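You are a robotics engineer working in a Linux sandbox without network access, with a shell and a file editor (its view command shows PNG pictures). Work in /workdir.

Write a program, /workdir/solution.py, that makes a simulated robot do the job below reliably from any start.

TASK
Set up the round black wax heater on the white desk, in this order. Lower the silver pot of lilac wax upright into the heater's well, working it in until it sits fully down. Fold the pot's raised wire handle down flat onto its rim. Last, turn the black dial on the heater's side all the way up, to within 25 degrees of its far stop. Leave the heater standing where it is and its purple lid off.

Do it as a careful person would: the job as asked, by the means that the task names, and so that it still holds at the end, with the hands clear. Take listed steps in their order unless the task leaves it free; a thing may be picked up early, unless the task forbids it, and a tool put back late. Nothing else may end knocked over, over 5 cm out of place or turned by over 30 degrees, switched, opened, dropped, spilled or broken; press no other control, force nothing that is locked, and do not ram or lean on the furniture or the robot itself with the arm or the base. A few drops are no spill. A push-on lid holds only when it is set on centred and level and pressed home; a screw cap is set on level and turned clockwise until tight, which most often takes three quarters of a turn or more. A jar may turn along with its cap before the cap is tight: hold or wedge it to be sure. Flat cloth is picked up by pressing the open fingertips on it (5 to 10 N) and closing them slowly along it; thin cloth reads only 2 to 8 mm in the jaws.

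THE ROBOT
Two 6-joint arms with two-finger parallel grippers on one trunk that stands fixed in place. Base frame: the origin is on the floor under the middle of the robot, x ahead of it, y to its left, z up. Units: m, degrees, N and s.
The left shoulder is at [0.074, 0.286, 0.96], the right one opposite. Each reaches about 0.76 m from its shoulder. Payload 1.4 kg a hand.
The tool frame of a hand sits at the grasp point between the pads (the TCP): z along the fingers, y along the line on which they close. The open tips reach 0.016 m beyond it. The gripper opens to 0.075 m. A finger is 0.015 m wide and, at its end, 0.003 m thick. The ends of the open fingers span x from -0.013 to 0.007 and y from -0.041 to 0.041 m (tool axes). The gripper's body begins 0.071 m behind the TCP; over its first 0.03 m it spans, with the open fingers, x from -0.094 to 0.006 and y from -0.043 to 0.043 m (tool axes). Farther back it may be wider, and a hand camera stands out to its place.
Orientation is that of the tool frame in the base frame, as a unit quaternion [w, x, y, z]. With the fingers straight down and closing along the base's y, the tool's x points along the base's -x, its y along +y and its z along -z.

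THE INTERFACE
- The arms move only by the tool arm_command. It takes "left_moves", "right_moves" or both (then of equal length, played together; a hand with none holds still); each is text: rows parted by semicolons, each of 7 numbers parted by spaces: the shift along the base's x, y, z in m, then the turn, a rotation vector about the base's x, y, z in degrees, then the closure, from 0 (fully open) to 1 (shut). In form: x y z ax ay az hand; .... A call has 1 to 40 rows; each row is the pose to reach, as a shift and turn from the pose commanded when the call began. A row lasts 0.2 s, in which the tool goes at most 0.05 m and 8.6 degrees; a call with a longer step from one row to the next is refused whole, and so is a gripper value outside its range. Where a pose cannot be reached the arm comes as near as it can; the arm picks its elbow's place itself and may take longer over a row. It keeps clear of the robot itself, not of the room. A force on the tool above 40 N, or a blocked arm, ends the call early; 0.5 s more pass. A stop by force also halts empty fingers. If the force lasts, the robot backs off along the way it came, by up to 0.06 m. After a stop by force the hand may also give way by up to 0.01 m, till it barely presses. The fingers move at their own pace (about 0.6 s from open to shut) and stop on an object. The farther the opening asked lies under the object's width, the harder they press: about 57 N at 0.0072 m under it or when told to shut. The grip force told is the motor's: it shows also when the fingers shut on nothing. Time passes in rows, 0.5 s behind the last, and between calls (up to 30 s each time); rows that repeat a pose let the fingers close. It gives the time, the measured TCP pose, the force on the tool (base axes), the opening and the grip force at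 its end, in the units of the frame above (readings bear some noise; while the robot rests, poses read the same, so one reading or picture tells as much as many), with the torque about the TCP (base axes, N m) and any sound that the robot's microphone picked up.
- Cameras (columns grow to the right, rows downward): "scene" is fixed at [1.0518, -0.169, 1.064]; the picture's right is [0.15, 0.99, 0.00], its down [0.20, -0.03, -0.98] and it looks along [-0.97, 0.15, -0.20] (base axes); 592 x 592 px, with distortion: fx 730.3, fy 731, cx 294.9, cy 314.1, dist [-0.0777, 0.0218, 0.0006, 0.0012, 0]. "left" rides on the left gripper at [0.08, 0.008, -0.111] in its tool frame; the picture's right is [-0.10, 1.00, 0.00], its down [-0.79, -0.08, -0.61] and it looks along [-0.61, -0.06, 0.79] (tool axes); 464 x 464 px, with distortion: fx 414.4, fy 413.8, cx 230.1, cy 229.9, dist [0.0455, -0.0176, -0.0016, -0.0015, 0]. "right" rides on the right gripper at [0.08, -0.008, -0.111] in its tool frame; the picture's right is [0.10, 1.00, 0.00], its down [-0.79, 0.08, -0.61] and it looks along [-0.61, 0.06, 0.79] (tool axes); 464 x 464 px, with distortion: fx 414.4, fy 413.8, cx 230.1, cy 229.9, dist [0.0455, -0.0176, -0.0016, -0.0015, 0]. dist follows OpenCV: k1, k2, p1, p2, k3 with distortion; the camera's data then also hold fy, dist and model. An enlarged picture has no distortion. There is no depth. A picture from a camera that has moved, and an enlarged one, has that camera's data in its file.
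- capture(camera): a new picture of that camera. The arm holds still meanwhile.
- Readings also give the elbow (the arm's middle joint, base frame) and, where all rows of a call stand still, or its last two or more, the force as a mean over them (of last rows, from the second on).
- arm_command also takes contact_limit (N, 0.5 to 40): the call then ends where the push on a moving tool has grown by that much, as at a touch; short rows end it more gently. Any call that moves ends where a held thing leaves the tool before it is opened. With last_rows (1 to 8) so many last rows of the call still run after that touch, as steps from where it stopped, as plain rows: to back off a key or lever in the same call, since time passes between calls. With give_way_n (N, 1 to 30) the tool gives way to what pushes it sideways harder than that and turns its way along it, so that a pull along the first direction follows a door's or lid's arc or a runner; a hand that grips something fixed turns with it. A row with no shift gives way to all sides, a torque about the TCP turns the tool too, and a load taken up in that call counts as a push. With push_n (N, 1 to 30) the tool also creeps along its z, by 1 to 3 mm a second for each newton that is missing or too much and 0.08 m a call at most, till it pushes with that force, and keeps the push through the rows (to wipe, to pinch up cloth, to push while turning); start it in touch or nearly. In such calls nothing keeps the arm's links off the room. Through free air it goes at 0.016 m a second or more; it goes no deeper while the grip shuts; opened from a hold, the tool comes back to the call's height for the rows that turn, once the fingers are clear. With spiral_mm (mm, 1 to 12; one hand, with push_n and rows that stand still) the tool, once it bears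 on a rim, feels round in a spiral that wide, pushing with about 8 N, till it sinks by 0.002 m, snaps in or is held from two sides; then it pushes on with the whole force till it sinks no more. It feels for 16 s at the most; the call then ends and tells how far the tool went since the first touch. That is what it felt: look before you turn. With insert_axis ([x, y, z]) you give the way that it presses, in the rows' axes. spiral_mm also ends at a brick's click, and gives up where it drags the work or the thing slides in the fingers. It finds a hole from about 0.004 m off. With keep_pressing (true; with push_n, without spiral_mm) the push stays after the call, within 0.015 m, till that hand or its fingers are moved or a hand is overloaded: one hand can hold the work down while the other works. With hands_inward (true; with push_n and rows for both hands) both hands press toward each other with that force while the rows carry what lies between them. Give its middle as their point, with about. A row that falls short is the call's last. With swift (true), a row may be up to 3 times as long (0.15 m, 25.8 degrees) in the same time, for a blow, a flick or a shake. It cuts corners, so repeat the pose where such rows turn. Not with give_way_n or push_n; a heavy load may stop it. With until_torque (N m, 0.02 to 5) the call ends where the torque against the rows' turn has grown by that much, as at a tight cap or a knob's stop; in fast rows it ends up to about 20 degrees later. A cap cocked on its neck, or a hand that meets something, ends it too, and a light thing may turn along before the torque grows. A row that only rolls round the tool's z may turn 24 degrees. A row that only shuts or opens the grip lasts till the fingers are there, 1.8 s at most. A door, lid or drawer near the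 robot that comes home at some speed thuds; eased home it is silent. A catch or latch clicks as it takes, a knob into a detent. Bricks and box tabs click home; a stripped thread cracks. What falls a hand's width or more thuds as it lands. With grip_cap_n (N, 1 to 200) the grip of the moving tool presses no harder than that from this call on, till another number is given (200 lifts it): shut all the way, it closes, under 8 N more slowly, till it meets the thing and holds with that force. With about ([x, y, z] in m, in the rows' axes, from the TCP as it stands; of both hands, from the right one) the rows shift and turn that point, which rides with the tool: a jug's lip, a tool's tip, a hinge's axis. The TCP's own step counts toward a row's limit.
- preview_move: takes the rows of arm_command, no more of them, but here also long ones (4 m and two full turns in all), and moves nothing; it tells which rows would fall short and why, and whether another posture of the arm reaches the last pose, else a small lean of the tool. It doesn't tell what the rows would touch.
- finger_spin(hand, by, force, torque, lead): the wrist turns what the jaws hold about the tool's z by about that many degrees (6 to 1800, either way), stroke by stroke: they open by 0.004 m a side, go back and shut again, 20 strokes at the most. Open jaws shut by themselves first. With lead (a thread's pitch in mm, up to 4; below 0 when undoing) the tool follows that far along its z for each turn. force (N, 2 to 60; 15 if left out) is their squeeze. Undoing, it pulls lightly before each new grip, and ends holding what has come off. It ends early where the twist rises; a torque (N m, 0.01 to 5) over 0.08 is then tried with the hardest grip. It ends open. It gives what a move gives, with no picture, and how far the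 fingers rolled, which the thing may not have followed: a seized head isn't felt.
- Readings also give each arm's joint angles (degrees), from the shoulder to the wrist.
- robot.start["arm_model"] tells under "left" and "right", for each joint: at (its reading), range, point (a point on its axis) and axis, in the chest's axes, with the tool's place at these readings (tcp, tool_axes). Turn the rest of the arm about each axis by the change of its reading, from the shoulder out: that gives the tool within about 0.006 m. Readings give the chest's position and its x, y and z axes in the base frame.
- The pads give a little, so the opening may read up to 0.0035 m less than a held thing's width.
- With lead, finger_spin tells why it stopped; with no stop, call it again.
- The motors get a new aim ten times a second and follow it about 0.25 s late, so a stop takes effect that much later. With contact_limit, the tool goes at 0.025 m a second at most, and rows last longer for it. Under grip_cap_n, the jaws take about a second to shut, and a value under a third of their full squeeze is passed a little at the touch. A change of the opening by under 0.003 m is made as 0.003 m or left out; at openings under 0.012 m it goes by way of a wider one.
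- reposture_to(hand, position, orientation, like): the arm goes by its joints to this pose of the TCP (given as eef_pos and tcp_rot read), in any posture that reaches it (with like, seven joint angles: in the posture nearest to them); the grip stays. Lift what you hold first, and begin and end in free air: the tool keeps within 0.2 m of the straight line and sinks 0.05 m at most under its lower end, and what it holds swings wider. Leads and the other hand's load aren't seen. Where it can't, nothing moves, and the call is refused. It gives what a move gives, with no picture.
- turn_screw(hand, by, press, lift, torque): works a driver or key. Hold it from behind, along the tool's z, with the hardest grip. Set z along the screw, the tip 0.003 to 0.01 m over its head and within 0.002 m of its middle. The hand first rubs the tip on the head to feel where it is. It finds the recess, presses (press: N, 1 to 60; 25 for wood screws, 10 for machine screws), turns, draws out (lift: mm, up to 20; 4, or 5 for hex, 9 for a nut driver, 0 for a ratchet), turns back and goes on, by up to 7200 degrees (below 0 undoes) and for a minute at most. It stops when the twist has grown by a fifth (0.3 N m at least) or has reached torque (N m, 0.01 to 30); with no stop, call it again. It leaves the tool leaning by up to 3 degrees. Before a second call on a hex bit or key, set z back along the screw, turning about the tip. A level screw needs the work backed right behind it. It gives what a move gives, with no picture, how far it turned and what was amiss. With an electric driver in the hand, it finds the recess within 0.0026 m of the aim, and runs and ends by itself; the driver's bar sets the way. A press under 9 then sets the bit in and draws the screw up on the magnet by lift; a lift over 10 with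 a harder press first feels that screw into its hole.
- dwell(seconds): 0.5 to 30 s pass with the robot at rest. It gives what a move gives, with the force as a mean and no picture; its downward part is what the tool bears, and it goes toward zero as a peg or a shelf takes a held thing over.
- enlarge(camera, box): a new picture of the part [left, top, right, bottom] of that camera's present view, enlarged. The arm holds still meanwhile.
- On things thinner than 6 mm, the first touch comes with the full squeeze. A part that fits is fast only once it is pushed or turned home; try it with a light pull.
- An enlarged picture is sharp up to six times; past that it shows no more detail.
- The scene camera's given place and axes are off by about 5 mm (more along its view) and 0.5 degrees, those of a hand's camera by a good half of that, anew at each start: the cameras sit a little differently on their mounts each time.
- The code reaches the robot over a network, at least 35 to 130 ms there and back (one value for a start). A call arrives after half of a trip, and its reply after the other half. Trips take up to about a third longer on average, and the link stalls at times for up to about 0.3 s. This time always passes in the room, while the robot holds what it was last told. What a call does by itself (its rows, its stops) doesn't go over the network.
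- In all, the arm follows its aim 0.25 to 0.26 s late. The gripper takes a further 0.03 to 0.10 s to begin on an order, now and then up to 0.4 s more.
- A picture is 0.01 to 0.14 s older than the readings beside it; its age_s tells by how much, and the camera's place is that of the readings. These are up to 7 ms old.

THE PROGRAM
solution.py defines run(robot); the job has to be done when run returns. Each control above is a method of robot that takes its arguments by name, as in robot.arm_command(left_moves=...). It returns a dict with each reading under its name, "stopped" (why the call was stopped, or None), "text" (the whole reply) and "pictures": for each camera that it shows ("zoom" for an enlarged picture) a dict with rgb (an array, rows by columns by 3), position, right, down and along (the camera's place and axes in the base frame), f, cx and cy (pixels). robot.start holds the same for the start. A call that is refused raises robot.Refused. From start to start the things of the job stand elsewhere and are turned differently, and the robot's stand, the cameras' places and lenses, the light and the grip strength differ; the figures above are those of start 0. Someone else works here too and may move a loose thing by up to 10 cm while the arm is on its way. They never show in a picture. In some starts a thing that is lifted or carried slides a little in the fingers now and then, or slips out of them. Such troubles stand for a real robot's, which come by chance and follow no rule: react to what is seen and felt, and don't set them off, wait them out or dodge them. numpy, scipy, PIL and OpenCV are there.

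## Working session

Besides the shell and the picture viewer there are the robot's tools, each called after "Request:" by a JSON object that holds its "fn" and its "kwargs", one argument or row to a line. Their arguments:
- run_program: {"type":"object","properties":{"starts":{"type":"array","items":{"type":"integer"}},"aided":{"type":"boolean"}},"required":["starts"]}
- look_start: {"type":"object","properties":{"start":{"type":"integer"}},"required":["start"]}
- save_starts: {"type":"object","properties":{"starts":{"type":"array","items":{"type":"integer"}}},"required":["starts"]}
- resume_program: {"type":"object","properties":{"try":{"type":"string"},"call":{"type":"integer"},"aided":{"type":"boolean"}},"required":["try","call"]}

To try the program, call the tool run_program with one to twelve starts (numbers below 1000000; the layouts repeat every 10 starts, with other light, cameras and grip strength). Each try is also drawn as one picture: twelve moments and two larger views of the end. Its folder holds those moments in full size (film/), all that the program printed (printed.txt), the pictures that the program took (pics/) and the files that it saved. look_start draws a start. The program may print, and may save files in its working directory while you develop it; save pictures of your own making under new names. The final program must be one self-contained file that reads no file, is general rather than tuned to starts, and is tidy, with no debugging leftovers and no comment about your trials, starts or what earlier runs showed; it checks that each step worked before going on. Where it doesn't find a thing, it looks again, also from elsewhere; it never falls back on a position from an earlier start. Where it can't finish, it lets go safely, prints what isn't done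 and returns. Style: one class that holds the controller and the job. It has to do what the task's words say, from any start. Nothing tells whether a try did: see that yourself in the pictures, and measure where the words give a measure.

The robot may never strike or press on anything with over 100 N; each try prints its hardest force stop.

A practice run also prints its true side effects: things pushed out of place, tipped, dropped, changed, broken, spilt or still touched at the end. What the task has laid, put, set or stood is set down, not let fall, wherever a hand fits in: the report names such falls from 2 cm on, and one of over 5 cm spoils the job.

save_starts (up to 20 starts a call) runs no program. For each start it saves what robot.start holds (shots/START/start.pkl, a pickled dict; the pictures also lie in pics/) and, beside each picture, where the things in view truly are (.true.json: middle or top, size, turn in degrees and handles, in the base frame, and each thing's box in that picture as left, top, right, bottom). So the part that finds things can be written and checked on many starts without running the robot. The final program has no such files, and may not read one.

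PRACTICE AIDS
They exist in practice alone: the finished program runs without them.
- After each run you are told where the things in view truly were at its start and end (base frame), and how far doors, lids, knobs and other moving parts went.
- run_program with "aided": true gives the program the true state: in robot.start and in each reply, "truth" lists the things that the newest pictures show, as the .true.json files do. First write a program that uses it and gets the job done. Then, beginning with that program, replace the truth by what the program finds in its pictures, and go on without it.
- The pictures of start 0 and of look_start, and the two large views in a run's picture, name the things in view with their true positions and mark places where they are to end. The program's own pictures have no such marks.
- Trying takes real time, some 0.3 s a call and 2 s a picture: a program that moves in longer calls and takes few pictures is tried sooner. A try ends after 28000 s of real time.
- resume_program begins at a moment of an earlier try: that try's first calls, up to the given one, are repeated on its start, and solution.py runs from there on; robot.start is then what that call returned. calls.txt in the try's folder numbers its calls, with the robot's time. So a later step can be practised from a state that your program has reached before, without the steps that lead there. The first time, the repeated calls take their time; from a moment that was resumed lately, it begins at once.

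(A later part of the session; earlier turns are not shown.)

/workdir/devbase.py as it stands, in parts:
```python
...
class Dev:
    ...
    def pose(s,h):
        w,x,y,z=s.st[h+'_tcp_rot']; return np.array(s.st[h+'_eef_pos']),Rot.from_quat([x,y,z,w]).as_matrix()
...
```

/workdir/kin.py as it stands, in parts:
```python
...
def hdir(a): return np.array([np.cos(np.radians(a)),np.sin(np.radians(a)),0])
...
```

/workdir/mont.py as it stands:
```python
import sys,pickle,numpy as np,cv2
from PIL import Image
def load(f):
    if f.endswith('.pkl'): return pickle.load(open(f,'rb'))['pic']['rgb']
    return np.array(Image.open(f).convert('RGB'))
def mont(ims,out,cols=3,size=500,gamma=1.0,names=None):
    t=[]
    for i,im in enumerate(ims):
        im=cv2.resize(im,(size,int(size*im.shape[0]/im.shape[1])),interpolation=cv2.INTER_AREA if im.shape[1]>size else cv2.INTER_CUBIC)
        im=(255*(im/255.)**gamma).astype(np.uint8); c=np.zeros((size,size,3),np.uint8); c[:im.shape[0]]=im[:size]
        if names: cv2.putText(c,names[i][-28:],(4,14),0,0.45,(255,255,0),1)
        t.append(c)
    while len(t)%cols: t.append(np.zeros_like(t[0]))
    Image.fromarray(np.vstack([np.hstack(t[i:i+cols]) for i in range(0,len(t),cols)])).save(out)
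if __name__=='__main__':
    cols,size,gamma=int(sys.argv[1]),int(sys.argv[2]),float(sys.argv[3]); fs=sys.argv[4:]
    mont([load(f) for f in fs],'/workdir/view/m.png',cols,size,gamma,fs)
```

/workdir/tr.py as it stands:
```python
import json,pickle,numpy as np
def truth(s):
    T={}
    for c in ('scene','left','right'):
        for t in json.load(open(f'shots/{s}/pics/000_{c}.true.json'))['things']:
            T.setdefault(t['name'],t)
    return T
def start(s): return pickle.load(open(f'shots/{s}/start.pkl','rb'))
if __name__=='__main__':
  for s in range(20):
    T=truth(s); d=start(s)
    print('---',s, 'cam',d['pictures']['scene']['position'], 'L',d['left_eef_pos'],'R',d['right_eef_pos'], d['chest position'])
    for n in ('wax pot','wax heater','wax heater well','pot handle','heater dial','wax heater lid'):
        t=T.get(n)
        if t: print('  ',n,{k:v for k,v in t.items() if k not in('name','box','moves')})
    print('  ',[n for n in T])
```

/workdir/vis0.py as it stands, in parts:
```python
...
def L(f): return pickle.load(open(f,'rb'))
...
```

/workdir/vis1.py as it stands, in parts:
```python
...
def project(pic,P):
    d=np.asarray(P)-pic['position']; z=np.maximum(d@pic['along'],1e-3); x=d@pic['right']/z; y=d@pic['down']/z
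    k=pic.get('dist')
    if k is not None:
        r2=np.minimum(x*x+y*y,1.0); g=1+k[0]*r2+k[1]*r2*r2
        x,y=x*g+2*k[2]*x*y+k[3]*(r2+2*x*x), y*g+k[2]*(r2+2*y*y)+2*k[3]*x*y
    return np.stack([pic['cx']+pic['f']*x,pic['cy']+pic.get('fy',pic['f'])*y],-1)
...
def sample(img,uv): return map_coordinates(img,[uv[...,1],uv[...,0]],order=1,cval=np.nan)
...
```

View /workdir/view/m.png

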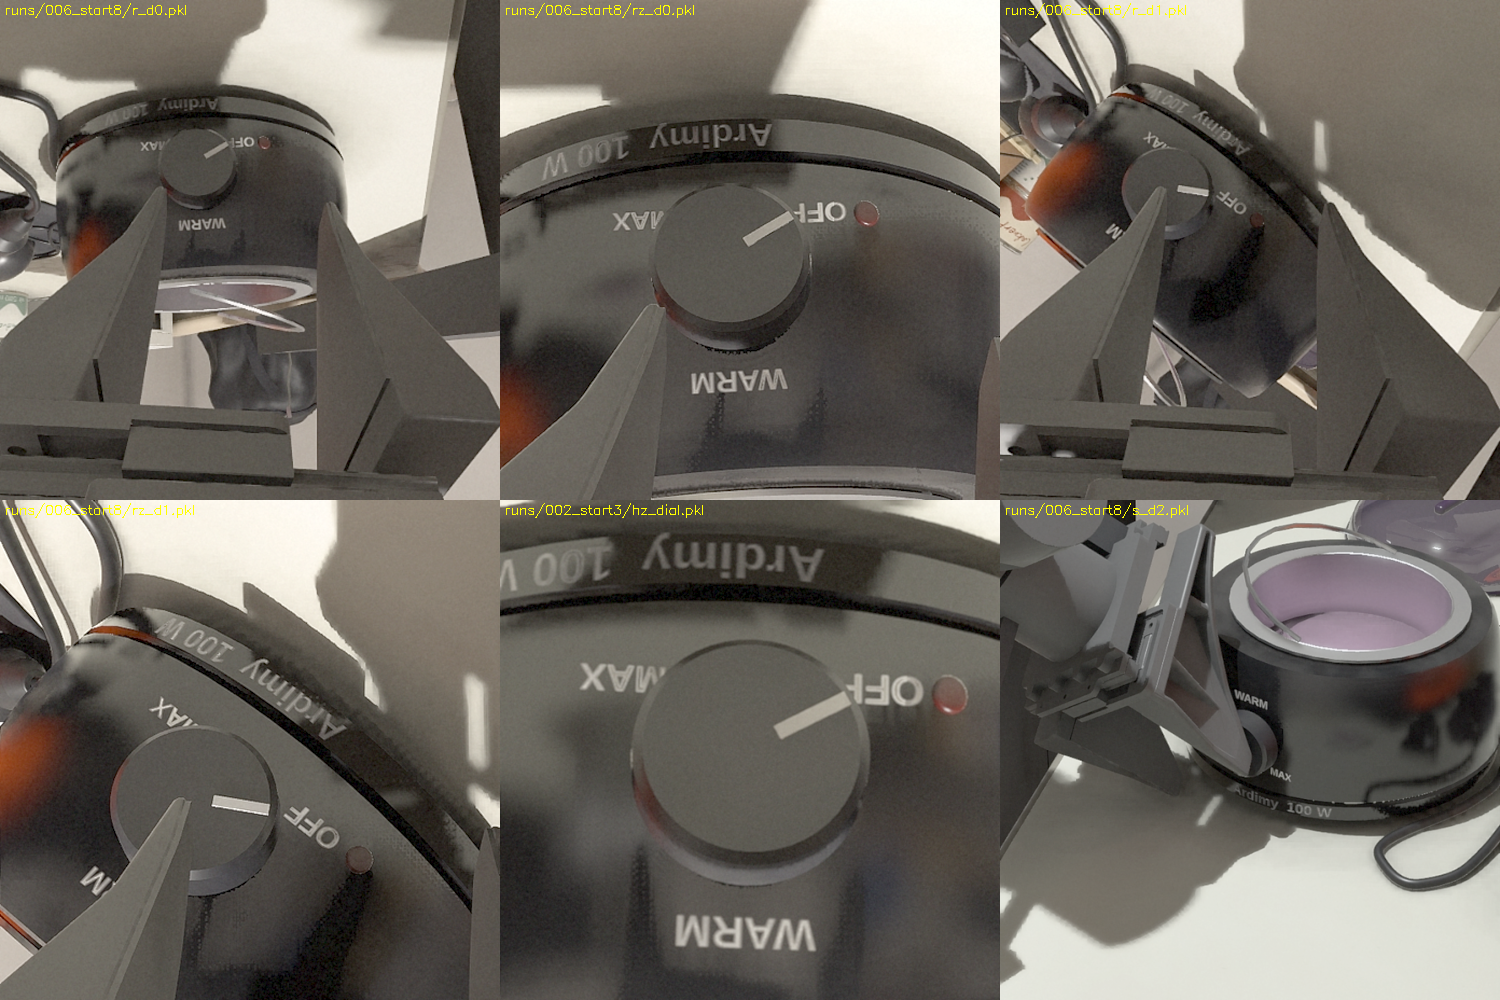

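```bash
cd /workdir && cat > t6.py <<'EOF'
from vis0 import *; from mont import mont
exec(open('vis1.py').read())
ims=[]
for f in ('runs/006_start8/rz_d0.pkl','runs/006_start8/rz_d1.pkl','runs/002_start3/hz_dial.pkl','runs/002_start3/s_dial.pkl','runs/006_start8/s_d2.pkl','runs/006_start8/s_d4.pkl'):
    d=L(f); pic=d['pic']; T=d['truth']['heater dial']; ax=hdir(113.7); c=np.array(T['pivot'])-0.015*ax
    right=np.cross(ax,Z); t=np.arange(-0.04,0.04,0.00016)
    g=c+t[None,:,None]*right-t[:,None,None]*Z
    uv=project(pic,g); im=np.nan_to_num(np.stack([sample(pic['rgb'][...,k].astype(float),uv) for k in range(3)],-1)).astype(np.uint8)
    print(f,np.linalg.norm(c-pic['position']),pic['f'],pic['rgb'].shape)
    im[::62,::4]=[255,0,0]; im[::4,::62]=[255,0,0]
    ims.append(im)
mont(ims,'view/m.png',3,500,0.6)
EOF
python3 t6.py
```

```text
runs/006_start8/rz_d0.pkl 0.18125397545317964 854.9 (464, 464, 3)
runs/006_start8/rz_d1.pkl 0.16201127634949422 768.0 (464, 464, 3)
runs/002_start3/hz_dial.pkl 0.17753532233241623 1213.6 (464, 464, 3)
runs/002_start3/s_dial.pkl 0.7843914603471193 5109.9 (592, 592, 3)
runs/006_start8/s_d2.pkl 0.8635978683565032 2037.6 (592, 592, 3)
runs/006_start8/s_d4.pkl 0.8635978683565032 2037.6 (592, 592, 3)
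```

View /workdir/view/m.png

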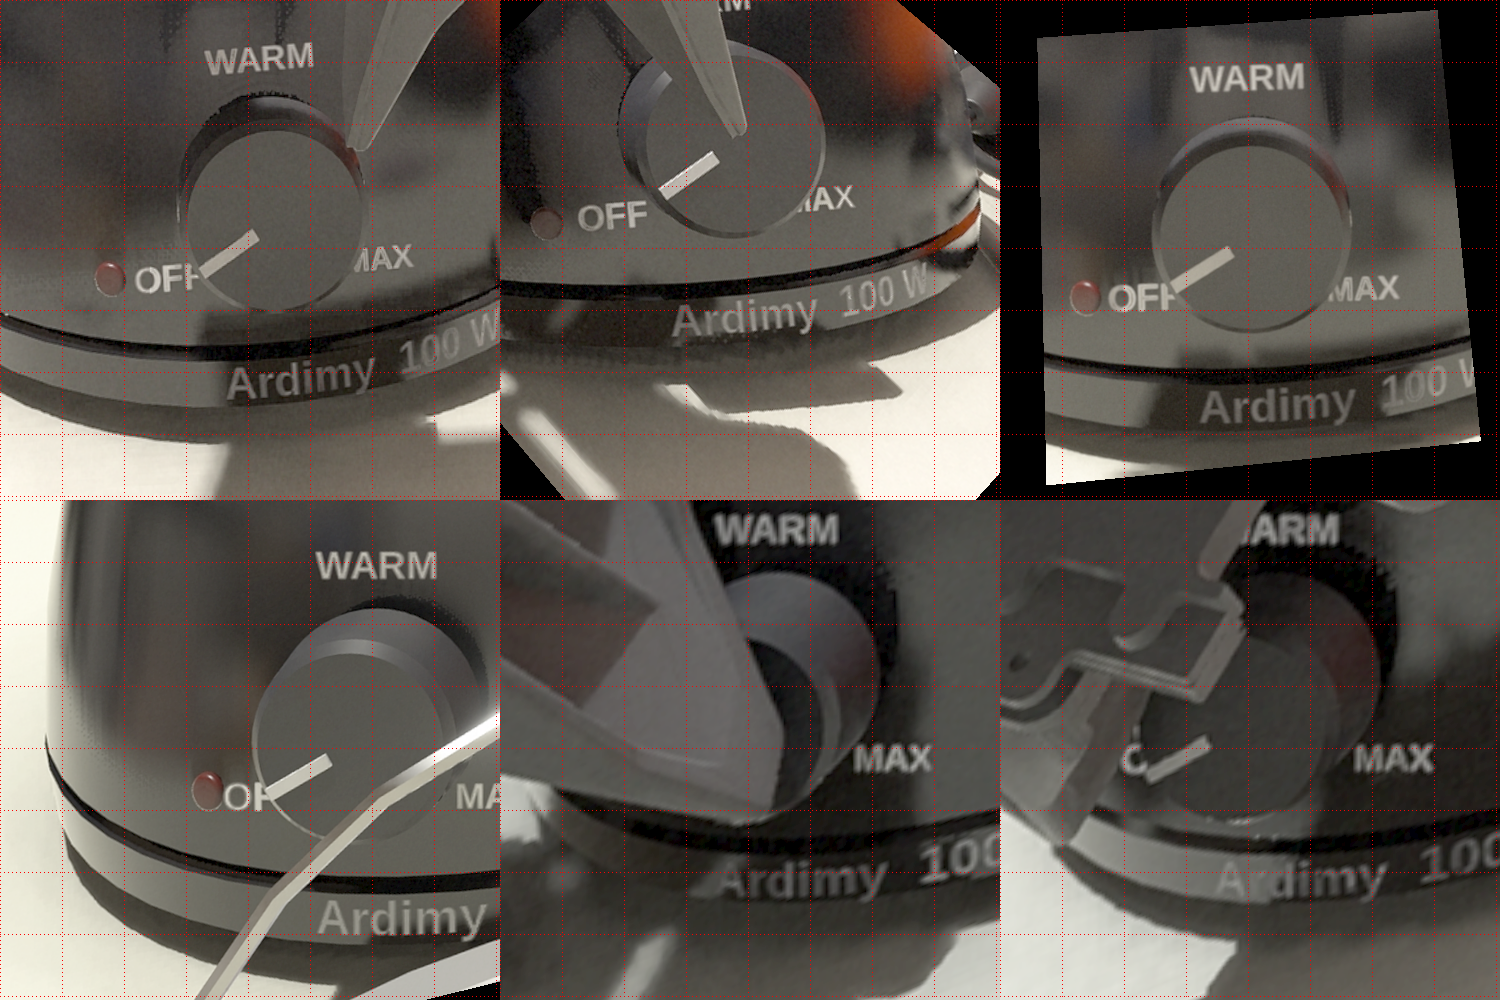

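```bash
cd /workdir && python3 -c "
from tr import *
d=start(0)
print(d.keys())
for h in ('left','right'):
    m=d['arm_model'][h]
    for k,v in m.items(): print(h,k,v)
print({k:(v if k!='rgb' else v.shape) for k,v in d['pictures']['left'].items()})
for s in range(10):
    T=truth(s); p=np.array(T['wax pot']['centre'][:2]); w=np.array(T['wax heater']['centre'][:2]); u=(w-p)/np.linalg.norm(w-p)
    o=[]
    for n,t in T.items():
        if n in('wax pot','wax heater','wax heater well','pot handle','heater dial'): continue
        c=np.array(t.get('centre',t.get('top'))[:2]); a=np.clip((c-p)@u,0,np.linalg.norm(w-p)); dd=np.linalg.norm(c-p-a*u)
        if dd<0.17: o.append((n,round(dd,3),round(a,2),t.get('top_z',t.get('foot_top_z',[0,0])[1])))
    print(s,round(np.linalg.norm(w-p),3),o)
"; python3 mont.py 2 592 0.8 shots/13/pics/000_scene.png shots/3/pics/000_scene.png
```

```text
dict_keys(['stopped', 'text', 'clock', 'left_eef_pos', 'left_tcp_rot', 'left_force', 'left_ft_torque', 'left_width', 'left_grip_force', 'left_joint angles', 'left_elbow', 'right_eef_pos', 'right_tcp_rot', 'right_force', 'right_ft_torque', 'right_width', 'right_grip_force', 'right_joint angles', 'right_elbow', 'chest position', 'chest axes', 'pictures', 'arm_model'])
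left at [44.78, 18.36, 0.0, 83.44, 78.86, 90.45, 44.61]
left range [[-148.0, 173.0], [-88.0, 118.0], [0.0, 0.0], [2.0, 175.0], [-88.0, 88.0], [2.0, 178.0], [-118.0, 118.0]]
left point [[0.06, 0.3, -0.0409], [0.0742, 0.2859, 0.0], [0.0742, 0.2859, 0.0], [0.1332, 0.2273, 0.2506], [0.3121, 0.0497, 0.2592], [0.3396, 0.0225, 0.1848], [0.3114, 0.0508, 0.1499]]
left axis [[0.0, 0.0, -1.0], [0.7044, 0.7098, 0.0], [0.0, 0.0, 0.0], [0.7044, 0.7098, 0.0], [0.7044, 0.7098, 0.0], [0.7097, -0.7044, -0.0114], [0.0026, -0.0136, 0.9999]]
left slides [False, False, False, False, False, False, False]
left tcp [0.2671, 0.0527, 0.0191]
left tool_axes [[-1.0, 0.0031, 0.0027], [0.0031, 0.9999, 0.0136], [-0.0026, 0.0136, -0.9999]]
right at [23.34, 3.13, 0.0, 92.96, 83.94, 89.64, 23.44]
right range [[-148.0, 173.0], [-88.0, 118.0], [0.0, 0.0], [2.0, 175.0], [-88.0, 88.0], [2.0, 178.0], [-118.0, 118.0]]
right point [[0.06, -0.3, -0.0409], [0.0784, -0.2921, 0.0], [0.0784, -0.2921, 0.0], [0.0916, -0.2864, 0.2636], [0.3211, -0.1873, 0.2973], [0.3573, -0.1717, 0.2233], [0.321, -0.1872, 0.188]]
right axis [[0.0, 0.0, 1.0], [-0.3962, 0.9182, 0.0], [0.0, 0.0, 0.0], [-0.3962, 0.9182, 0.0], [-0.3962, 0.9182, 0.0], [-0.9182, -0.3962, 0.0004], [-0.0029, 0.0055, -1.0]]
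right slides [False, False, False, False, False, False, False]
right tcp [0.2766, -0.1864, 0.0571]
right tool_axes [[-1.0, 0.0017, 0.0029], [0.0017, 1.0, 0.0055], [-0.0029, 0.0055, -1.0]]
{'position': array([0.1866, 0.0591, 1.0913]), 'right': array([0.0996, 0.9949, 0.0117]), 'down': array([ 0.7889, -0.086 ,  0.6086]), 'along': array([ 0.6065, -0.0514, -0.7934]), 'f': 414.4, 'cx': 230.1, 'cy': 229.9, 'fy': 413.8, 'dist': array([ 0.0455, -0.0176, -0.0016, -0.0015,  0.    ]), 'model': 'radial', 'age_s': 0.025, 'rgb': (464, 464, 3)}
0 0.188 [('wax heater cord', np.float64(0.086), np.float64(0.19), 0.758), ('wax heater plug', np.float64(0.161), np.float64(0.19), 0.783)]
1 0.227 [('wax heater cord', np.float64(0.087), np.float64(0.22), 0.758), ('wax heater plug', np.float64(0.161), np.float64(0.23), 0.783)]
2 0.289 [('wax heater cord', np.float64(0.084), np.float64(0.27), 0.758), ('wax heater plug', np.float64(0.16), np.float64(0.27), 0.783)]
3 0.26 [('wax heater cord', np.float64(0.085), np.float64(0.25), 0.758), ('wax heater plug', np.float64(0.161), np.float64(0.26), 0.783)]
4 0.305 [('wax heater cord', np.float64(0.073), np.float64(0.26), 0.758), ('wax heater plug', np.float64(0.147), np.float64(0.24), 0.783)]
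5 0.26 [('wax heater cord', np.float64(0.081), np.float64(0.23), 0.758), ('wax heater plug', np.float64(0.157), np.float64(0.23), 0.783)]
6 0.288 [('wax heater cord', np.float64(0.074), np.float64(0.24), 0.758), ('wax heater plug', np.float64(0.148), np.float64(0.22), 0.783)]
7 0.218 [('wax heater cord', np.float64(0.074), np.float64(0.17), 0.758), ('wax heater plug', np.float64(0.149), np.float64(0.16), 0.783)]
8 0.285 [('wax heater cord', np.float64(0.081), np.float64(0.25), 0.758), ('wax heater plug', np.float64(0.157), np.float64(0.25), 0.783)]
9 0.227 [('wax heater cord', np.float64(0.082), np.float64(0.2), 0.758), ('wax heater plug', np.float64(0.159), np.float64(0.2), 0.783)]
```

View /workdir/view/m.png

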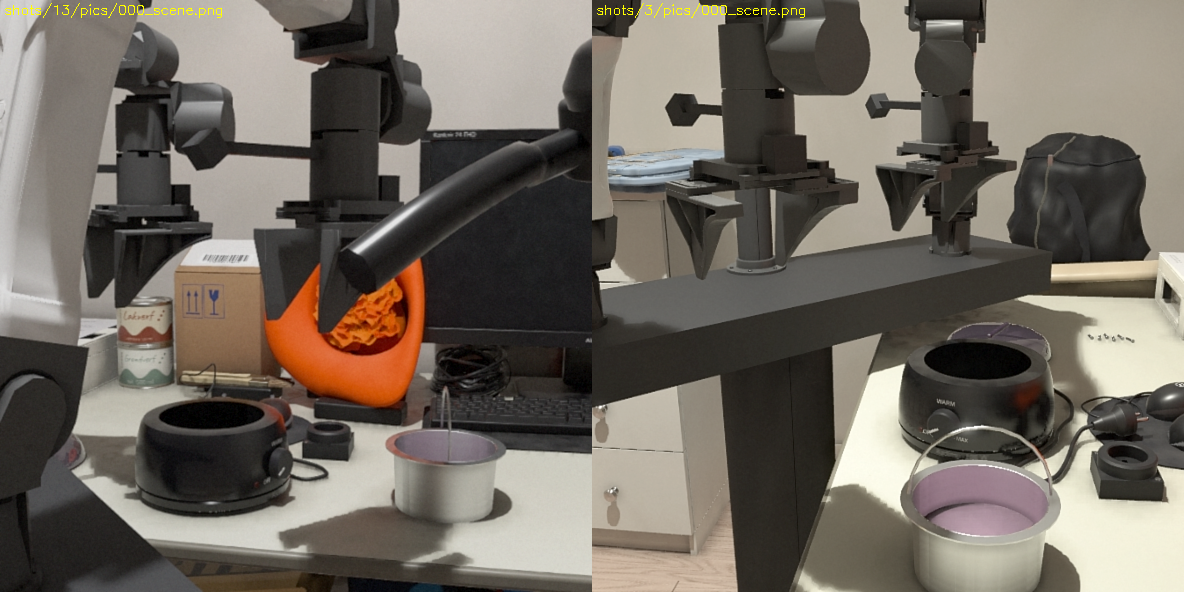

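```bash
cd /workdir && mkdir -p src && cat > src/a_head.py <<'EOF'
"""Sets up the wax heater: pot into the well, wire handle folded flat, dial turned up."""
from types import SimpleNamespace

import cv2
import numpy as np
from scipy.ndimage import map_coordinates
from scipy.optimize import least_squares
from scipy.spatial.transform import Rotation

UP = np.array([0.0, 0.0, 1.0])
OTHER = {"left": "right", "right": "left"}

# Sizes of the things, in m.
MOUTH_RADIUS = 0.0543       # inner edge of the pot's rim
POT_HEIGHT = 0.066
HINGE_HEIGHT = 0.003        # hinge of the handle, over the rim
ARCH_HALF_SPAN = 0.0563
ARCH_HEIGHT = 0.059
WIRE = 0.0027
WELL_RADIUS = 0.0597        # upper edge of the well
HEATER_HEIGHT = 0.087
SEAT_HEIGHT = 0.003         # rim of the seated pot, over the heater's top
DIAL_RADIUS = 0.0149        # flat face of the dial
DIAL_OUT = 0.102            # that face, from the heater's axis
DIAL_DROP = 0.044           # its middle, under the rim of the seated pot
MARK_LENGTH = 0.011         # white bar on the face, which ends at its edge
DIAL_MAX = 120.0            # that bar at the far stop, in degrees clockwise from straight up

# Corners of the shut fingers' end, in tool axes.
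TIP_CORNERS = np.array([[x, y, 0.016] for x in (-0.0085, 0.0025) for y in (-0.003, 0.003)])

# Middle and half width of the part of the desk that the arms can work on.
DESK_MIDDLE = np.array([0.5, 0.0, 0.74])
DESK_SPAN = 0.32


# ---------------------------------------------------------------- geometry

def unit(vector):
    return np.asarray(vector, float) / np.linalg.norm(vector)


def level(vector):
    """The horizontal part of a vector."""
    return vector * np.array([1.0, 1.0, 0.0])


def heading(degrees):
    return np.array([np.cos(np.radians(degrees)), np.sin(np.radians(degrees)), 0.0])


def bearing(vector):
    return np.degrees(np.arctan2(vector[1], vector[0]))


def wrap(degrees, period=360.0):
    return (degrees + period / 2) % period - period / 2


def angle_between(a, b):
    return np.degrees(np.arctan2(np.linalg.norm(np.cross(a, b)), a @ b))


def rotation(axis, degrees):
    x, y, z = unit(axis)
    cross = np.array([[0.0, -z, y], [z, 0.0, -x], [-y, x, 0.0]])
    angle = np.radians(degrees)
    return np.eye(3) + np.sin(angle) * cross + (1 - np.cos(angle)) * cross @ cross


def turn_vector(matrix):
    return Rotation.from_matrix(matrix).as_rotvec(degrees=True)


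def turn_matrix(vector):
    return Rotation.from_rotvec(vector, degrees=True).as_matrix()


def tipping(normal):
    """The least rotation that takes straight up to this normal."""
    axis = np.cross(UP, normal)
    return rotation(axis, angle_between(UP, normal)) if axis.any() else np.eye(3)


def hand_turn(azimuth, tilt):
    """Tool orientation with level jaws, the fingers leaning by tilt toward the azimuth."""
    return rotation(UP, azimuth) @ rotation([0, 1, 0], -tilt) @ np.diag([-1.0, 1.0, -1.0])


def shifted(pose, shift):
    return pose[0] + shift, pose[1]


def turned(pose, matrix, pivot):
    return pivot + matrix @ (pose[0] - pivot), matrix @ pose[1]


def backed(pose, distance):
    """The pose drawn back along the fingers."""
    return shifted(pose, -distance * pose[1][:, 2])


# ---------------------------------------------------------------- kinematics

def read_arm(model, chest):
    limits = np.array(model["range"], float)
    live = limits[:, 1] > limits[:, 0]
    axes = np.array(model["axis"], float)[live]
    return SimpleNamespace(
        live=live, limits=limits[live], rest=np.array(model["at"], float)[live],
        points=np.array(model["point"])[live] + chest,
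        axes=axes / np.linalg.norm(axes, axis=1, keepdims=True),
        tcp=np.array(model["tcp"]) + chest,
        tool=Rotation.from_matrix(np.array(model["tool_axes"]).T).as_matrix())


def forward(arm, joints):
    """The tool's pose at these joint angles, and a point and the axis of each joint."""
    turn, shift, points, axes = np.eye(3), np.zeros(3), [], []
    for point, axis, change in zip(arm.points, arm.axes, joints - arm.rest):
        points.append(turn @ point + shift)
        axes.append(turn @ axis)
        step = rotation(axis, change)
        shift = shift + turn @ (point - step @ point)
        turn = turn @ step
    return (turn @ arm.tcp + shift, turn @ arm.tool), np.array(points), np.array(axes)


def solve(arm, pose, margin=4.0):
    """Joint angles that reach the pose and keep the margin from their limits, or None."""
    joints, lever = arm.rest.copy(), 0.2
    for _ in range(40):
        (place, turn), points, axes = forward(arm, joints)
        error = np.r_[pose[0] - place, lever * np.radians(turn_vector(pose[1] @ turn.T))]
        if np.linalg.norm(error) < 3e-4:
            return joints
        jacobian = np.vstack([np.cross(axes, place - points).T, lever * axes.T])
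        step = np.degrees(np.linalg.solve(jacobian.T @ jacobian + 1e-4 * np.eye(6), jacobian.T @ error))
        step *= min(1.0, 20.0 / np.abs(step).max())
        joints = np.clip(joints + step, arm.limits[:, 0] + margin, arm.limits[:, 1] - margin)
    return None


EOF
cat > src/b_vision.py <<'EOF'
# ---------------------------------------------------------------- pictures

def project(picture, points):
    offset = np.asarray(points) - picture["position"]
    depth = np.maximum(offset @ picture["along"], 1e-3)
    x, y = offset @ picture["right"] / depth, offset @ picture["down"] / depth
    if picture.get("dist") is not None:
        k1, k2, p1, p2 = picture["dist"][:4]
        r2 = np.minimum(x * x + y * y, 1.0)
        gain = 1 + k1 * r2 + k2 * r2 * r2
        x, y = (x * gain + 2 * p1 * x * y + p2 * (r2 + 2 * x * x),
                y * gain + p1 * (r2 + 2 * y * y) + 2 * p2 * x * y)
    return np.stack([picture["cx"] + picture["f"] * x,
                     picture["cy"] + picture.get("fy", picture["f"]) * y], -1)


def rays(picture, pixels):
    lens = np.array([[picture["f"], 0, picture["cx"]],
                     [0, picture.get("fy", picture["f"]), picture["cy"]], [0, 0, 1]])
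    flat = cv2.undistortPoints(pixels.reshape(-1, 1, 2), lens, picture.get("dist")).reshape(-1, 2)
    way = flat[:, :1] * picture["right"] + flat[:, 1:] * picture["down"] + picture["along"]
    return way / np.linalg.norm(way, axis=1, keepdims=True)


def pixels_per_metre(picture, point):
    return picture["f"] / max((point - picture["position"]) @ picture["along"], 0.05)


def sample(image, pixels):
    return map_coordinates(image, [pixels[..., 1], pixels[..., 0]], order=1, cval=np.nan)


def blur(image, sigma):
    return cv2.GaussianBlur(image.astype(np.float32), (0, 0), max(sigma, 0.6))


def lilac(rgb):
    smooth = blur(rgb, 1.5)
    red, green, blue = smooth.transpose(2, 0, 1)
    return ((red + blue) / 2 - green - 0.15 * np.abs(red - blue)) / (smooth.mean(2) + 20)


# ---------------------------------------------------------------- round openings

RING_POINTS = 160


def ring(centre, normal, radius, count=RING_POINTS):
    angles = np.linspace(0, 2 * np.pi, count, endpoint=False)
    return centre + radius * np.c_[np.cos(angles), np.sin(angles)] @ tipping(normal)[:, :2].T


def propose_circles(picture, layers, guess, normal, radius, span, depth, count):
    """Centres of circles of this radius across which the layers rise outward, best first."""
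    cells = 20
    step = radius / cells
    u, v = tipping(normal)[:, :2].T
    ticks = np.arange(-span - 1.2 * radius, span + 1.2 * radius, step)
    grid = guess + ticks[None, :, None] * u + ticks[:, None, None] * v
    kx, ky = np.meshgrid(*2 * [np.arange(-cells - 3.0, cells + 4.0)])
    distance = np.hypot(kx, ky) + 1e-6
    weight = np.exp(-0.5 * (distance - cells) ** 2)
    weight /= weight.sum() * distance
    layers = [(blur(image, 0.25 * step * pixels_per_metre(picture, guess)), soft) for image, soft in layers]
    toward = (picture["position"] - guess) / ((picture["position"] - guess) @ normal)
    near = np.hypot(ticks[None, :], ticks[:, None]) < span + 2 * step
    peaks = []
    for height in np.linspace(-depth, depth, 9):
        points = grid + height * toward
        pixels, score = project(picture, points), 0
        for image, soft in layers:
            gy, gx = np.nan_to_num(np.gradient(sample(image, pixels)))
            size = np.sqrt(gx * gx + gy * gy + soft * soft)
            score = score + cv2.filter2D(gx / size, -1, weight * kx) + cv2.filter2D(gy / size, -1, weight * ky)
        peak = near & (score >= cv2.dilate(score, np.ones((9, 9)))) & (score > 0.08)
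        peaks += zip(score[peak], points[peak])
    kept = []
    for _, centre in sorted(peaks, key=lambda peak: -peak[0]):
        outline = project(picture, ring(centre, normal, radius, 8))
        apart = 0.1 * radius * pixels_per_metre(picture, centre)
        if all(np.abs(outline - other).max() > apart for _, other in kept):
            kept.append((centre, outline))
        if len(kept) == count:
            break
    return [centre for centre, _ in kept]


def rising_edges(image, outline, reach):
    """Where the image rises most steeply outward, within reach of each point of the outline."""
    tangent = np.roll(outline, -1, 0) - np.roll(outline, 1, 0)
    outward = tangent[:, ::-1] * [1, -1] / (np.linalg.norm(tangent, axis=1, keepdims=True) + 1e-9)
    outward *= np.sign(np.sum(outward * (outline - outline.mean(0))))
    steps = np.arange(-reach, reach + 0.01, 0.5)
    slope = np.gradient(sample(image, outline[:, None] + steps[None, :, None] * outward[:, None]), 0.5, axis=1)
    seen = np.isfinite(slope).all(1)
    slope = np.nan_to_num(slope)
    best, rows = np.clip(slope.argmax(1), 1, len(steps) - 2), np.arange(len(outline))
    before, top, after = slope[rows, best - 1], slope[rows, best], slope[rows, best + 1]
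    offset = steps[best] + 0.25 * (before - after) / np.minimum(before - 2 * top + after, -1e-9)
    return (outline + offset[:, None] * outward)[seen & (top > 0.4) & (top >= before) & (top >= after)]


def ring_misses(picture, ways, centre, normal, radius):
    """By how many pixels each ray misses the circle."""
    length = (centre - picture["position"]) @ normal / (ways @ normal)
    spoke = picture["position"] + length[:, None] * ways - centre
    size = np.linalg.norm(spoke, axis=1)
    spoke /= size[:, None]
    gain = length[:, None] * (spoke - np.outer((spoke * ways).sum(1) / (ways @ normal), normal))
    return (size - radius) / np.linalg.norm(gain, axis=1) * picture["f"]


def fit_circle(picture, rough, fine, centre, normal, radius):
    """Centre and normal of the circle that lies on the edges of two images, the rough one first."""
    axes = tipping(normal)
    pixels = radius * pixels_per_metre(picture, centre)

    def circle(state):
        return state[:3], axes @ unit([state[3], state[4], 1.0])

    def misses(state, ways, slack):
        return np.r_[ring_misses(picture, ways, *circle(state), radius), 10 * slack * state[3:]]

    state = np.r_[centre, 0.0, 0.0]
    for image, share in ((rough, 0.12), (rough, 0.07), (rough, 0.04), (fine, 0.02)):
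        reach = max(2.5, share * pixels)
        slack = max(0.6, reach / 5)
        edge = rising_edges(image, project(picture, ring(*circle(state), radius)), reach)
        if len(edge) < 30:
            return None
        ways = rays(picture, edge)
        state = least_squares(misses, state, args=(ways, slack), loss="cauchy", f_scale=slack,
                              x_scale=[0.01, 0.01, 0.01, 0.1, 0.1], max_nfev=25).x
    centre, normal = circle(state)
    ways = ways[np.abs(ring_misses(picture, ways, centre, normal, radius)) < max(1.0, 0.01 * pixels)]
    hits = picture["position"] + ways * ((centre - picture["position"]) @ normal / (ways @ normal))[:, None]
    return SimpleNamespace(centre=centre, normal=normal, spokes=hits - centre, eye=picture["position"])


def around(picture, image, circle, share):
    """The image at a share of the circle's radius, wherever its edge was seen."""
    return sample(image, project(picture, circle.centre + share * circle.spokes))


def best_circle(circles, guess, span, depth, least_cover):
    fitting = [circle for circle in circles if circle.cover >= least_cover
               and np.linalg.norm(level(circle.centre - guess)) < span + 3 * depth
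               and abs(circle.centre[2] - guess[2]) < depth + 0.015]
    return max(fitting, key=lambda circle: circle.cover, default=None)


def find_pot(picture, guess, span, depth, normal=UP):
    """The pot's mouth, lilac inside a silver rim, within span and depth of the guess."""
    tint, green = lilac(picture["rgb"]), blur(picture["rgb"][..., 1], 0.8)
    shade, circles = np.log(green + 12), []
    for centre in propose_circles(picture, [(shade, 0.05), (-tint, 0.015)], guess, normal,
                                  MOUTH_RADIUS, span, depth, 6 + int(30 * span)):
        circle = fit_circle(picture, 30 * (shade - 6 * tint), green, centre, normal, MOUTH_RADIUS)
        if circle:
            inside, outside = around(picture, tint, circle, 0.88), around(picture, tint, circle, 1.1)
            circle.cover = np.sum((inside > 0.035) & (inside - outside > 0.035)) / RING_POINTS
            circles.append(circle)
    return best_circle(circles, guess, span, depth, 0.42)


def find_well(picture, guess, span, depth):
    """The mouth of the empty well, deep black inside a dark top, within span and depth of the guess."""
    grey = blur(picture["rgb"].mean(2), 1.0)
    dark, circles = 0.45 * np.percentile(grey, 97), []
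    for centre in propose_circles(picture, [(np.log(np.minimum(grey, dark) + 12), 0.05)], guess, UP,
                                  WELL_RADIUS, span, depth, 6 + int(30 * span)):
        circle = fit_circle(picture, 30 * np.log(grey + 12), grey, centre, UP, WELL_RADIUS)
        if circle:
            inside, outside = around(picture, grey, circle, 0.92), around(picture, grey, circle, 1.12)
            circle.cover = np.sum((inside < 0.4 * dark) & (outside < 1.3 * dark) & (outside > inside + 3)) / RING_POINTS
            circles.append(circle)
    return best_circle(circles, guess, span, depth, 0.5)


# ---------------------------------------------------------------- wire handle

def arch_points(pot, hinges, leans):
    """Points along the wire for each hinge direction and lean (degrees from upright, toward normal x hinge)."""
    knots, along = np.linspace(0, np.pi, 13), np.radians(np.arange(10, 171, 4.0))
    span = np.interp(along, knots, np.cos(knots)) * ARCH_HALF_SPAN
    rise = np.interp(along, knots, np.sin(knots)) * ARCH_HEIGHT
    leans = np.radians(leans)[..., None]
    upward = np.sin(leans) * np.cross(pot.normal, hinges) + np.cos(leans) * pot.normal
    return (pot.centre + HINGE_HEIGHT * pot.normal
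            + span[:, None] * hinges[..., None, :] + rise[:, None] * upward[..., None, :])


def ridge_maps(rgb, width):
    """How much each pixel looks like a line of this width, for twelve directions."""
    image = np.log(blur(rgb, 0.22 * width) + 15)

    def moved(source, shift):
        return cv2.warpAffine(source, np.c_[np.eye(2), shift], image.shape[1::-1], borderMode=cv2.BORDER_REPLICATE)

    maps = []
    for direction in np.arange(0, 180, 15):
        along, across = 0.6 * width * heading(direction)[:2], 0.9 * width * heading(direction + 90)[:2]
        line = (image + moved(image, along) + moved(image, -along)) / 3
        one, two = line - moved(line, across), line - moved(line, -across)
        ridge = np.maximum(np.maximum(np.minimum(one, two), np.minimum(-one, -two)), 0).max(2)
        maps.append(blur(cv2.dilate(ridge / (ridge + 0.12), np.ones((3, 3))), 0.35 * width))
    return np.array(maps)


def find_handle(picture, pot, yaws, leans):
    """The hinge direction and lean, among those given, at which the wire fits the picture best."""
    maps = ridge_maps(picture["rgb"], WIRE * pixels_per_metre(picture, pot.centre + 0.03 * pot.normal))

    def best(yaws, leans):
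        yaws, leans = np.meshgrid(yaws, leans, indexing="ij")
        hinges = np.stack([np.cos(np.radians(yaws)), np.sin(np.radians(yaws)), 0 * yaws], -1) @ tipping(pot.normal).T
        pixels = project(picture, arch_points(pot, hinges, leans))
        tangent = np.gradient(pixels, axis=-2)
        direction = np.round(np.degrees(np.arctan2(tangent[..., 1], tangent[..., 0])) / 15).astype(int) % 12
        cells = np.round(pixels).astype(int)
        inside = np.clip(cells, 0, np.array(maps.shape[:0:-1]) - 1)
        score = np.where((cells == inside).all(-1), maps[direction, inside[..., 1], inside[..., 0]], 0.12).mean(-1)
        at = np.unravel_index(score.argmax(), score.shape)
        return SimpleNamespace(yaw=yaws[at], lean=leans[at], hinge=hinges[at], score=score[at])

    rough, fine = best(yaws, leans), np.arange(-2, 2.1, 0.5)
    return best(rough.yaw + fine, rough.lean + fine)


# ---------------------------------------------------------------- dial

FLAT_STEP = 0.0002


def white_bars(flat):
    """Middle, direction and length (in cells) of each bright bar as large as the dial's mark."""
    def opened(image, size):
        cells = int(size / FLAT_STEP) | 1
        return cv2.morphologyEx(image, cv2.MORPH_OPEN, cv2.getStructuringElement(cv2.MORPH_ELLIPSE, (cells, cells)))

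    raised = flat - opened(flat, 0.005)
    solid = opened(raised, 0.001)
    bars = []
    for threshold in (12, 20, 32, 50, 75, 110):
        for outline in cv2.findContours((solid > threshold).astype(np.uint8), cv2.RETR_EXTERNAL, cv2.CHAIN_APPROX_NONE)[0]:
            middle, sides, angle = cv2.minAreaRect(outline)
            width, length = sorted(sides)
            if (0.75 < length * FLAT_STEP / MARK_LENGTH < 1.3 and 0.1 < width / length < 0.3
                    and cv2.contourArea(outline) > 0.65 * width * length):
                bars.append((np.array(middle), heading(angle + 90 * (sides[1] > sides[0]))[:2], length + 1))
    return bars


def face_around(slopes, middle, pointer, length):
    """Score, centre and radius (in cells) of the plain round face at whose edge this bar ends."""
    spokes = np.array([heading(bearing(pointer) + angle)[:2] for angle in range(20, 341, 5)])

    def edge(centres, radii):
        pixels = centres[..., None, :] + radii[..., None, None] * spokes
        slope = np.abs(sample(slopes[0], pixels) * spokes[:, 0] + sample(slopes[1], pixels) * spokes[:, 1])
        return np.nan_to_num(slope / (slope + 0.6)).mean(-1)

    nominal = length * DIAL_RADIUS / MARK_LENGTH
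    sideways = np.array([-pointer[1], pointer[0]])
    radii, ends, sides = np.meshgrid(nominal * np.arange(0.94, 1.061, 0.01), np.arange(-2, 2.1), np.arange(-4, 4.1))
    centres = middle + (length / 2 + ends - radii)[..., None] * pointer + sides[..., None] * sideways
    score = edge(centres, radii)
    at = np.unravel_index(score.argmax(), score.shape)
    inner = edge(centres[at], radii[at] * np.array([0.5, 0.65, 0.8])).mean()
    return score[at] - inner, centres[at], radii[at]


def find_dial(picture, guess, inward, up, span):
    """The middle of the dial's face and the angle of its mark, clockwise from up."""
    right = np.cross(inward, up)
    ticks = np.arange(-span, span, FLAT_STEP)
    grid = guess + ticks[None, :, None] * right - ticks[:, None, None] * up
    flat = sample(blur(picture["rgb"].mean(2), 0.7), project(picture, grid))
    flat = np.nan_to_num(flat).astype(np.float32)
    slopes = np.gradient(blur(flat, 1.2))[::-1]
    faces = [(*face_around(slopes, middle, sign * way, length), middle)
             for middle, way, length in white_bars(flat) for sign in (1, -1)]
    score, centre, radius, middle = max(faces, key=lambda face: face[0], default=(0, None, None, None))
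    if score < 0.15:
        return None
    seen = guess + (centre[0] * FLAT_STEP - span) * right - (centre[1] * FLAT_STEP - span) * up
    place = picture["position"] + (seen - picture["position"]) * DIAL_RADIUS / (radius * FLAT_STEP)
    return SimpleNamespace(centre=place, angle=wrap(bearing(middle - centre) + 90), score=score)


EOF
cat > lib.py <<'EOF'
import pickle,time,sys,glob,warnings
for f in ('a_head','b_vision'): exec(open(f'/workdir/src/{f}.py').read())
np.set_printoptions(precision=4,suppress=True,linewidth=200)
from tr import *
from mont import mont
def L(f): return pickle.load(open(f,'rb'))
def draw(pic,curves,gamma=0.7,scale=2):
    im=cv2.resize((255*(pic['rgb']/255.)**gamma).astype(np.uint8),None,fx=scale,fy=scale,interpolation=cv2.INTER_CUBIC)
    for C in curves:
        for u,v in (project(pic,C)+0.5)*scale-0.5:
            if abs(u)<5000 and abs(v)<5000: cv2.circle(im,(int(round(u)),int(round(v))),2,(255,0,0),-1)
    return im
EOF
cat > t7.py <<'EOF'
from lib import *
for f in ['runs/002_start3/s_dial.pkl','runs/002_start3/h_dial.pkl','runs/002_start3/hz_dial.pkl']+sorted(glob.glob('runs/006_start8/r*_d*.pkl')):
    d=L(f); pic=d['pic']; T=d['truth']['heater dial']; ax=heading(113.7); c=np.array(T['pivot'])-0.015*ax
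    t=time.time(); r=find_dial(pic,c,ax,UP,0.045)
    print(f,None if r is None else (np.round((r.centre-c)*1e3,1),round(r.angle,1),round(r.score,2)),round(time.time()-t,2))
for s in range(20):
    d=start(s); T=truth(s); w=np.array(T['wax heater']['centre']); w[2]=0.827; c=np.array(T['wax pot']['centre']); c[2]=0.806
    t=time.time(); o=f'{s:2d}'
    for cam in('scene','left','right'):
        m=find_well(d['pictures'][cam],DESK_MIDDLE+HEATER_HEIGHT*UP,DESK_SPAN,0.03)
        o+=f" | {cam} "+(f"{np.round((m.centre-w)*1e3)} {m.cover:.2f}" if m else '-')
        m=find_pot(d['pictures'][cam],DESK_MIDDLE+POT_HEIGHT*UP,DESK_SPAN,0.02)
        o+=f" P "+(f"{np.round((m.centre-c)*1e3)} {m.cover:.2f}" if m else '-')
    print(o,'%.1fs'%(time.time()-t))
EOF
python3 t7.py
```

```text
runs/002_start3/s_dial.pkl (array([12.3,  8.7, -1. ]), np.float64(-120.1), np.float64(0.45)) 0.07
runs/002_start3/h_dial.pkl (array([-1.4,  3.3,  0.7]), np.float64(-123.4), np.float64(0.54)) 0.06
runs/002_start3/hz_dial.pkl (array([-1.3,  3.1,  0.8]), np.float64(-122.3), np.float64(0.64)) 0.06
runs/006_start8/r_d0.pkl (array([0.4, 9.6, 0.2]), np.float64(-126.8), np.float64(0.57)) 0.05
runs/006_start8/r_d1.pkl (array([-2. ,  4.3, 16.2]), np.float64(-124.6), np.float64(0.49)) 0.07
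runs/006_start8/r_d2.pkl (array([-2.9,  3. , 16.2]), np.float64(-121.4), np.float64(0.4)) 0.06
runs/006_start8/r_d3.pkl None 0.03
runs/006_start8/r_d4.pkl (array([-1.6, 11.4,  0.1]), np.float64(-120.5), np.float64(0.29)) 0.05
runs/006_start8/r_dk0.pkl (array([-6.6, 11.7, 14.7]), np.float64(-125.0), np.float64(0.45)) 0.06
runs/006_start8/r_dk1.pkl (array([-6.4, 11.2, 15.3]), np.float64(-125.5), np.float64(0.5)) 0.05
runs/006_start8/r_dk2.pkl (array([-4.9,  9.4, 15.7]), np.float64(-124.3), np.float64(0.49)) 0.07
runs/006_start8/r_dk3.pkl None 0.03
runs/006_start8/r_dk4.pkl (array([-4.7, 16.4, 14.3]), np.float64(-124.7), np.float64(0.53)) 0.06
runs/006_start8/r_dk5.pkl (array([-5. , 15. , 14.7]), np.float64(-125.0), np.float64(0.58)) 0.07
runs/006_start8/rz_d0.pkl (array([0.4, 9.7, 0.4]), np.float64(-126.5), np.float64(0.61)) 0.05
runs/006_start8/rz_d1.pkl (array([-2.1,  3.3, 16.7]), np.float64(-126.2), np.float64(0.56)) 0.08
 0 | scene [10.  3. -3.] 1.00 P [10.  2. -2.] 0.88 | left [ 1. 19. -1.] 0.95 P - | right [346. -97.  14.] 0.56 P [-6. -3. -1.] 0.97 2.9s
 1 | scene [ 0.  6. -7.] 1.00 P [ 2.  1. -4.] 0.98 | left - P - | right - P [-8.  4. -6.] 0.80 3.0s
 2 | scene [-8. 16. -1.] 0.92 P [-7. 13. -2.] 0.91 | left [  5. -24.   3.] 0.96 P - | right - P [-2. 16. -6.] 0.89 2.9s
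 3 | scene [12.  8. -1.] 1.00 P [12.  5. -1.] 0.92 | left [-1. -8.  6.] 0.93 P - | right - P [ 2. 11. -3.] 0.64 3.0s
 4 | scene [10. -4.  2.] 1.00 P [11. -7.  1.] 0.98 | left [ -5. -10.   0.] 0.97 P [ -1. -24.  -3.] 0.58 | right - P [ 13. -19.   3.] 0.69 3.1s
 5 | scene [1. 3. 5.] 0.97 P [5. 5. 6.] 0.93 | left [ 2. -4.  2.] 0.91 P - | right - P [-26. -29. -14.] 0.47 3.0s
 6 | scene [ 5. 11. -6.] 1.00 P [ 4.  9. -7.] 0.99 | left [  4. -30.  12.] 0.68 P - | right - P - 3.0s
 7 | scene [ 6.  2. -2.] 0.97 P [8. 2. 2.] 0.99 | left [-1. 13. -3.] 0.79 P - | right - P - 2.9s
 8 | scene [-9.  1. -1.] 1.00 P [-6. -1.  0.] 0.96 | left [19.  2. -4.] 0.58 P - | right - P [10.  9. 23.] 0.96 3.0s
 9 | scene [ 2.  4. -4.] 1.00 P [ 2.  2. -3.] 1.00 | left [ 3.  6. -1.] 0.78 P - | right - P [ 3. -1.  5.] 1.00 3.1s
10 | scene [ 7.  3. -3.] 1.00 P [ 8.  2. -1.] 1.00 | left [ 3. 17. -6.] 0.95 P - | right - P [-7. -4. -1.] 0.64 3.0s
11 | scene [ 6.  2. -2.] 1.00 P [ 7. -0. -0.] 0.92 | left [-4. -8.  4.] 0.65 P - | right - P [-9.  5. -1.] 0.85 3.1s
12 | scene [-8. -6. -5.] 1.00 P [-5. -7. -3.] 1.00 | left [  5. -23.   4.] 0.92 P - | right - P [-5. 13. -2.] 0.86 3.1s
13 | scene [11.  6. -6.] 0.92 P [-53. -56.  21.] 0.54 | left [-4. -9.  4.] 0.93 P - | right - P [-4. 10.  6.] 0.97 3.1s
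14 | scene [13.  5. -6.] 0.94 P [16. -0. -2.] 1.00 | left [ -7. -16.   0.] 0.96 P [ -3. -30.  -4.] 0.76 | right - P [ 17. -12. -12.] 0.56 3.1s
15 | scene [ 9.  2. -1.] 0.99 P [13. -1.  4.] 0.97 | left [5. 3. 5.] 0.98 P - | right - P [-19. -28. -29.] 0.94 3.0s
16 | scene [-15.  12.   1.] 1.00 P [-13.   7.   0.] 0.99 | left [  1. -33.  15.] 0.74 P [ 53. -58.  14.] 0.43 | right - P - 3.0s
17 | scene [ 0.  1. -5.] 1.00 P [ 1.  0. -5.] 0.94 | left [-7. 11.  2.] 0.69 P [  6.  30. -14.] 0.51 | right - P [ 5.  1. 24.] 0.99 3.0s
18 | scene [7. 7. 4.] 1.00 P [12.  4.  8.] 0.94 | left [ 9. -1. 13.] 0.71 P - | right - P [ 5. 14. 19.] 0.79 3.0s
19 | scene [-5. -4.  1.] 1.00 P [-2. -4.  2.] 0.93 | left [8. 6. 2.] 0.82 P - | right - P [ 9. -1.  4.] 0.84 3.1s
```

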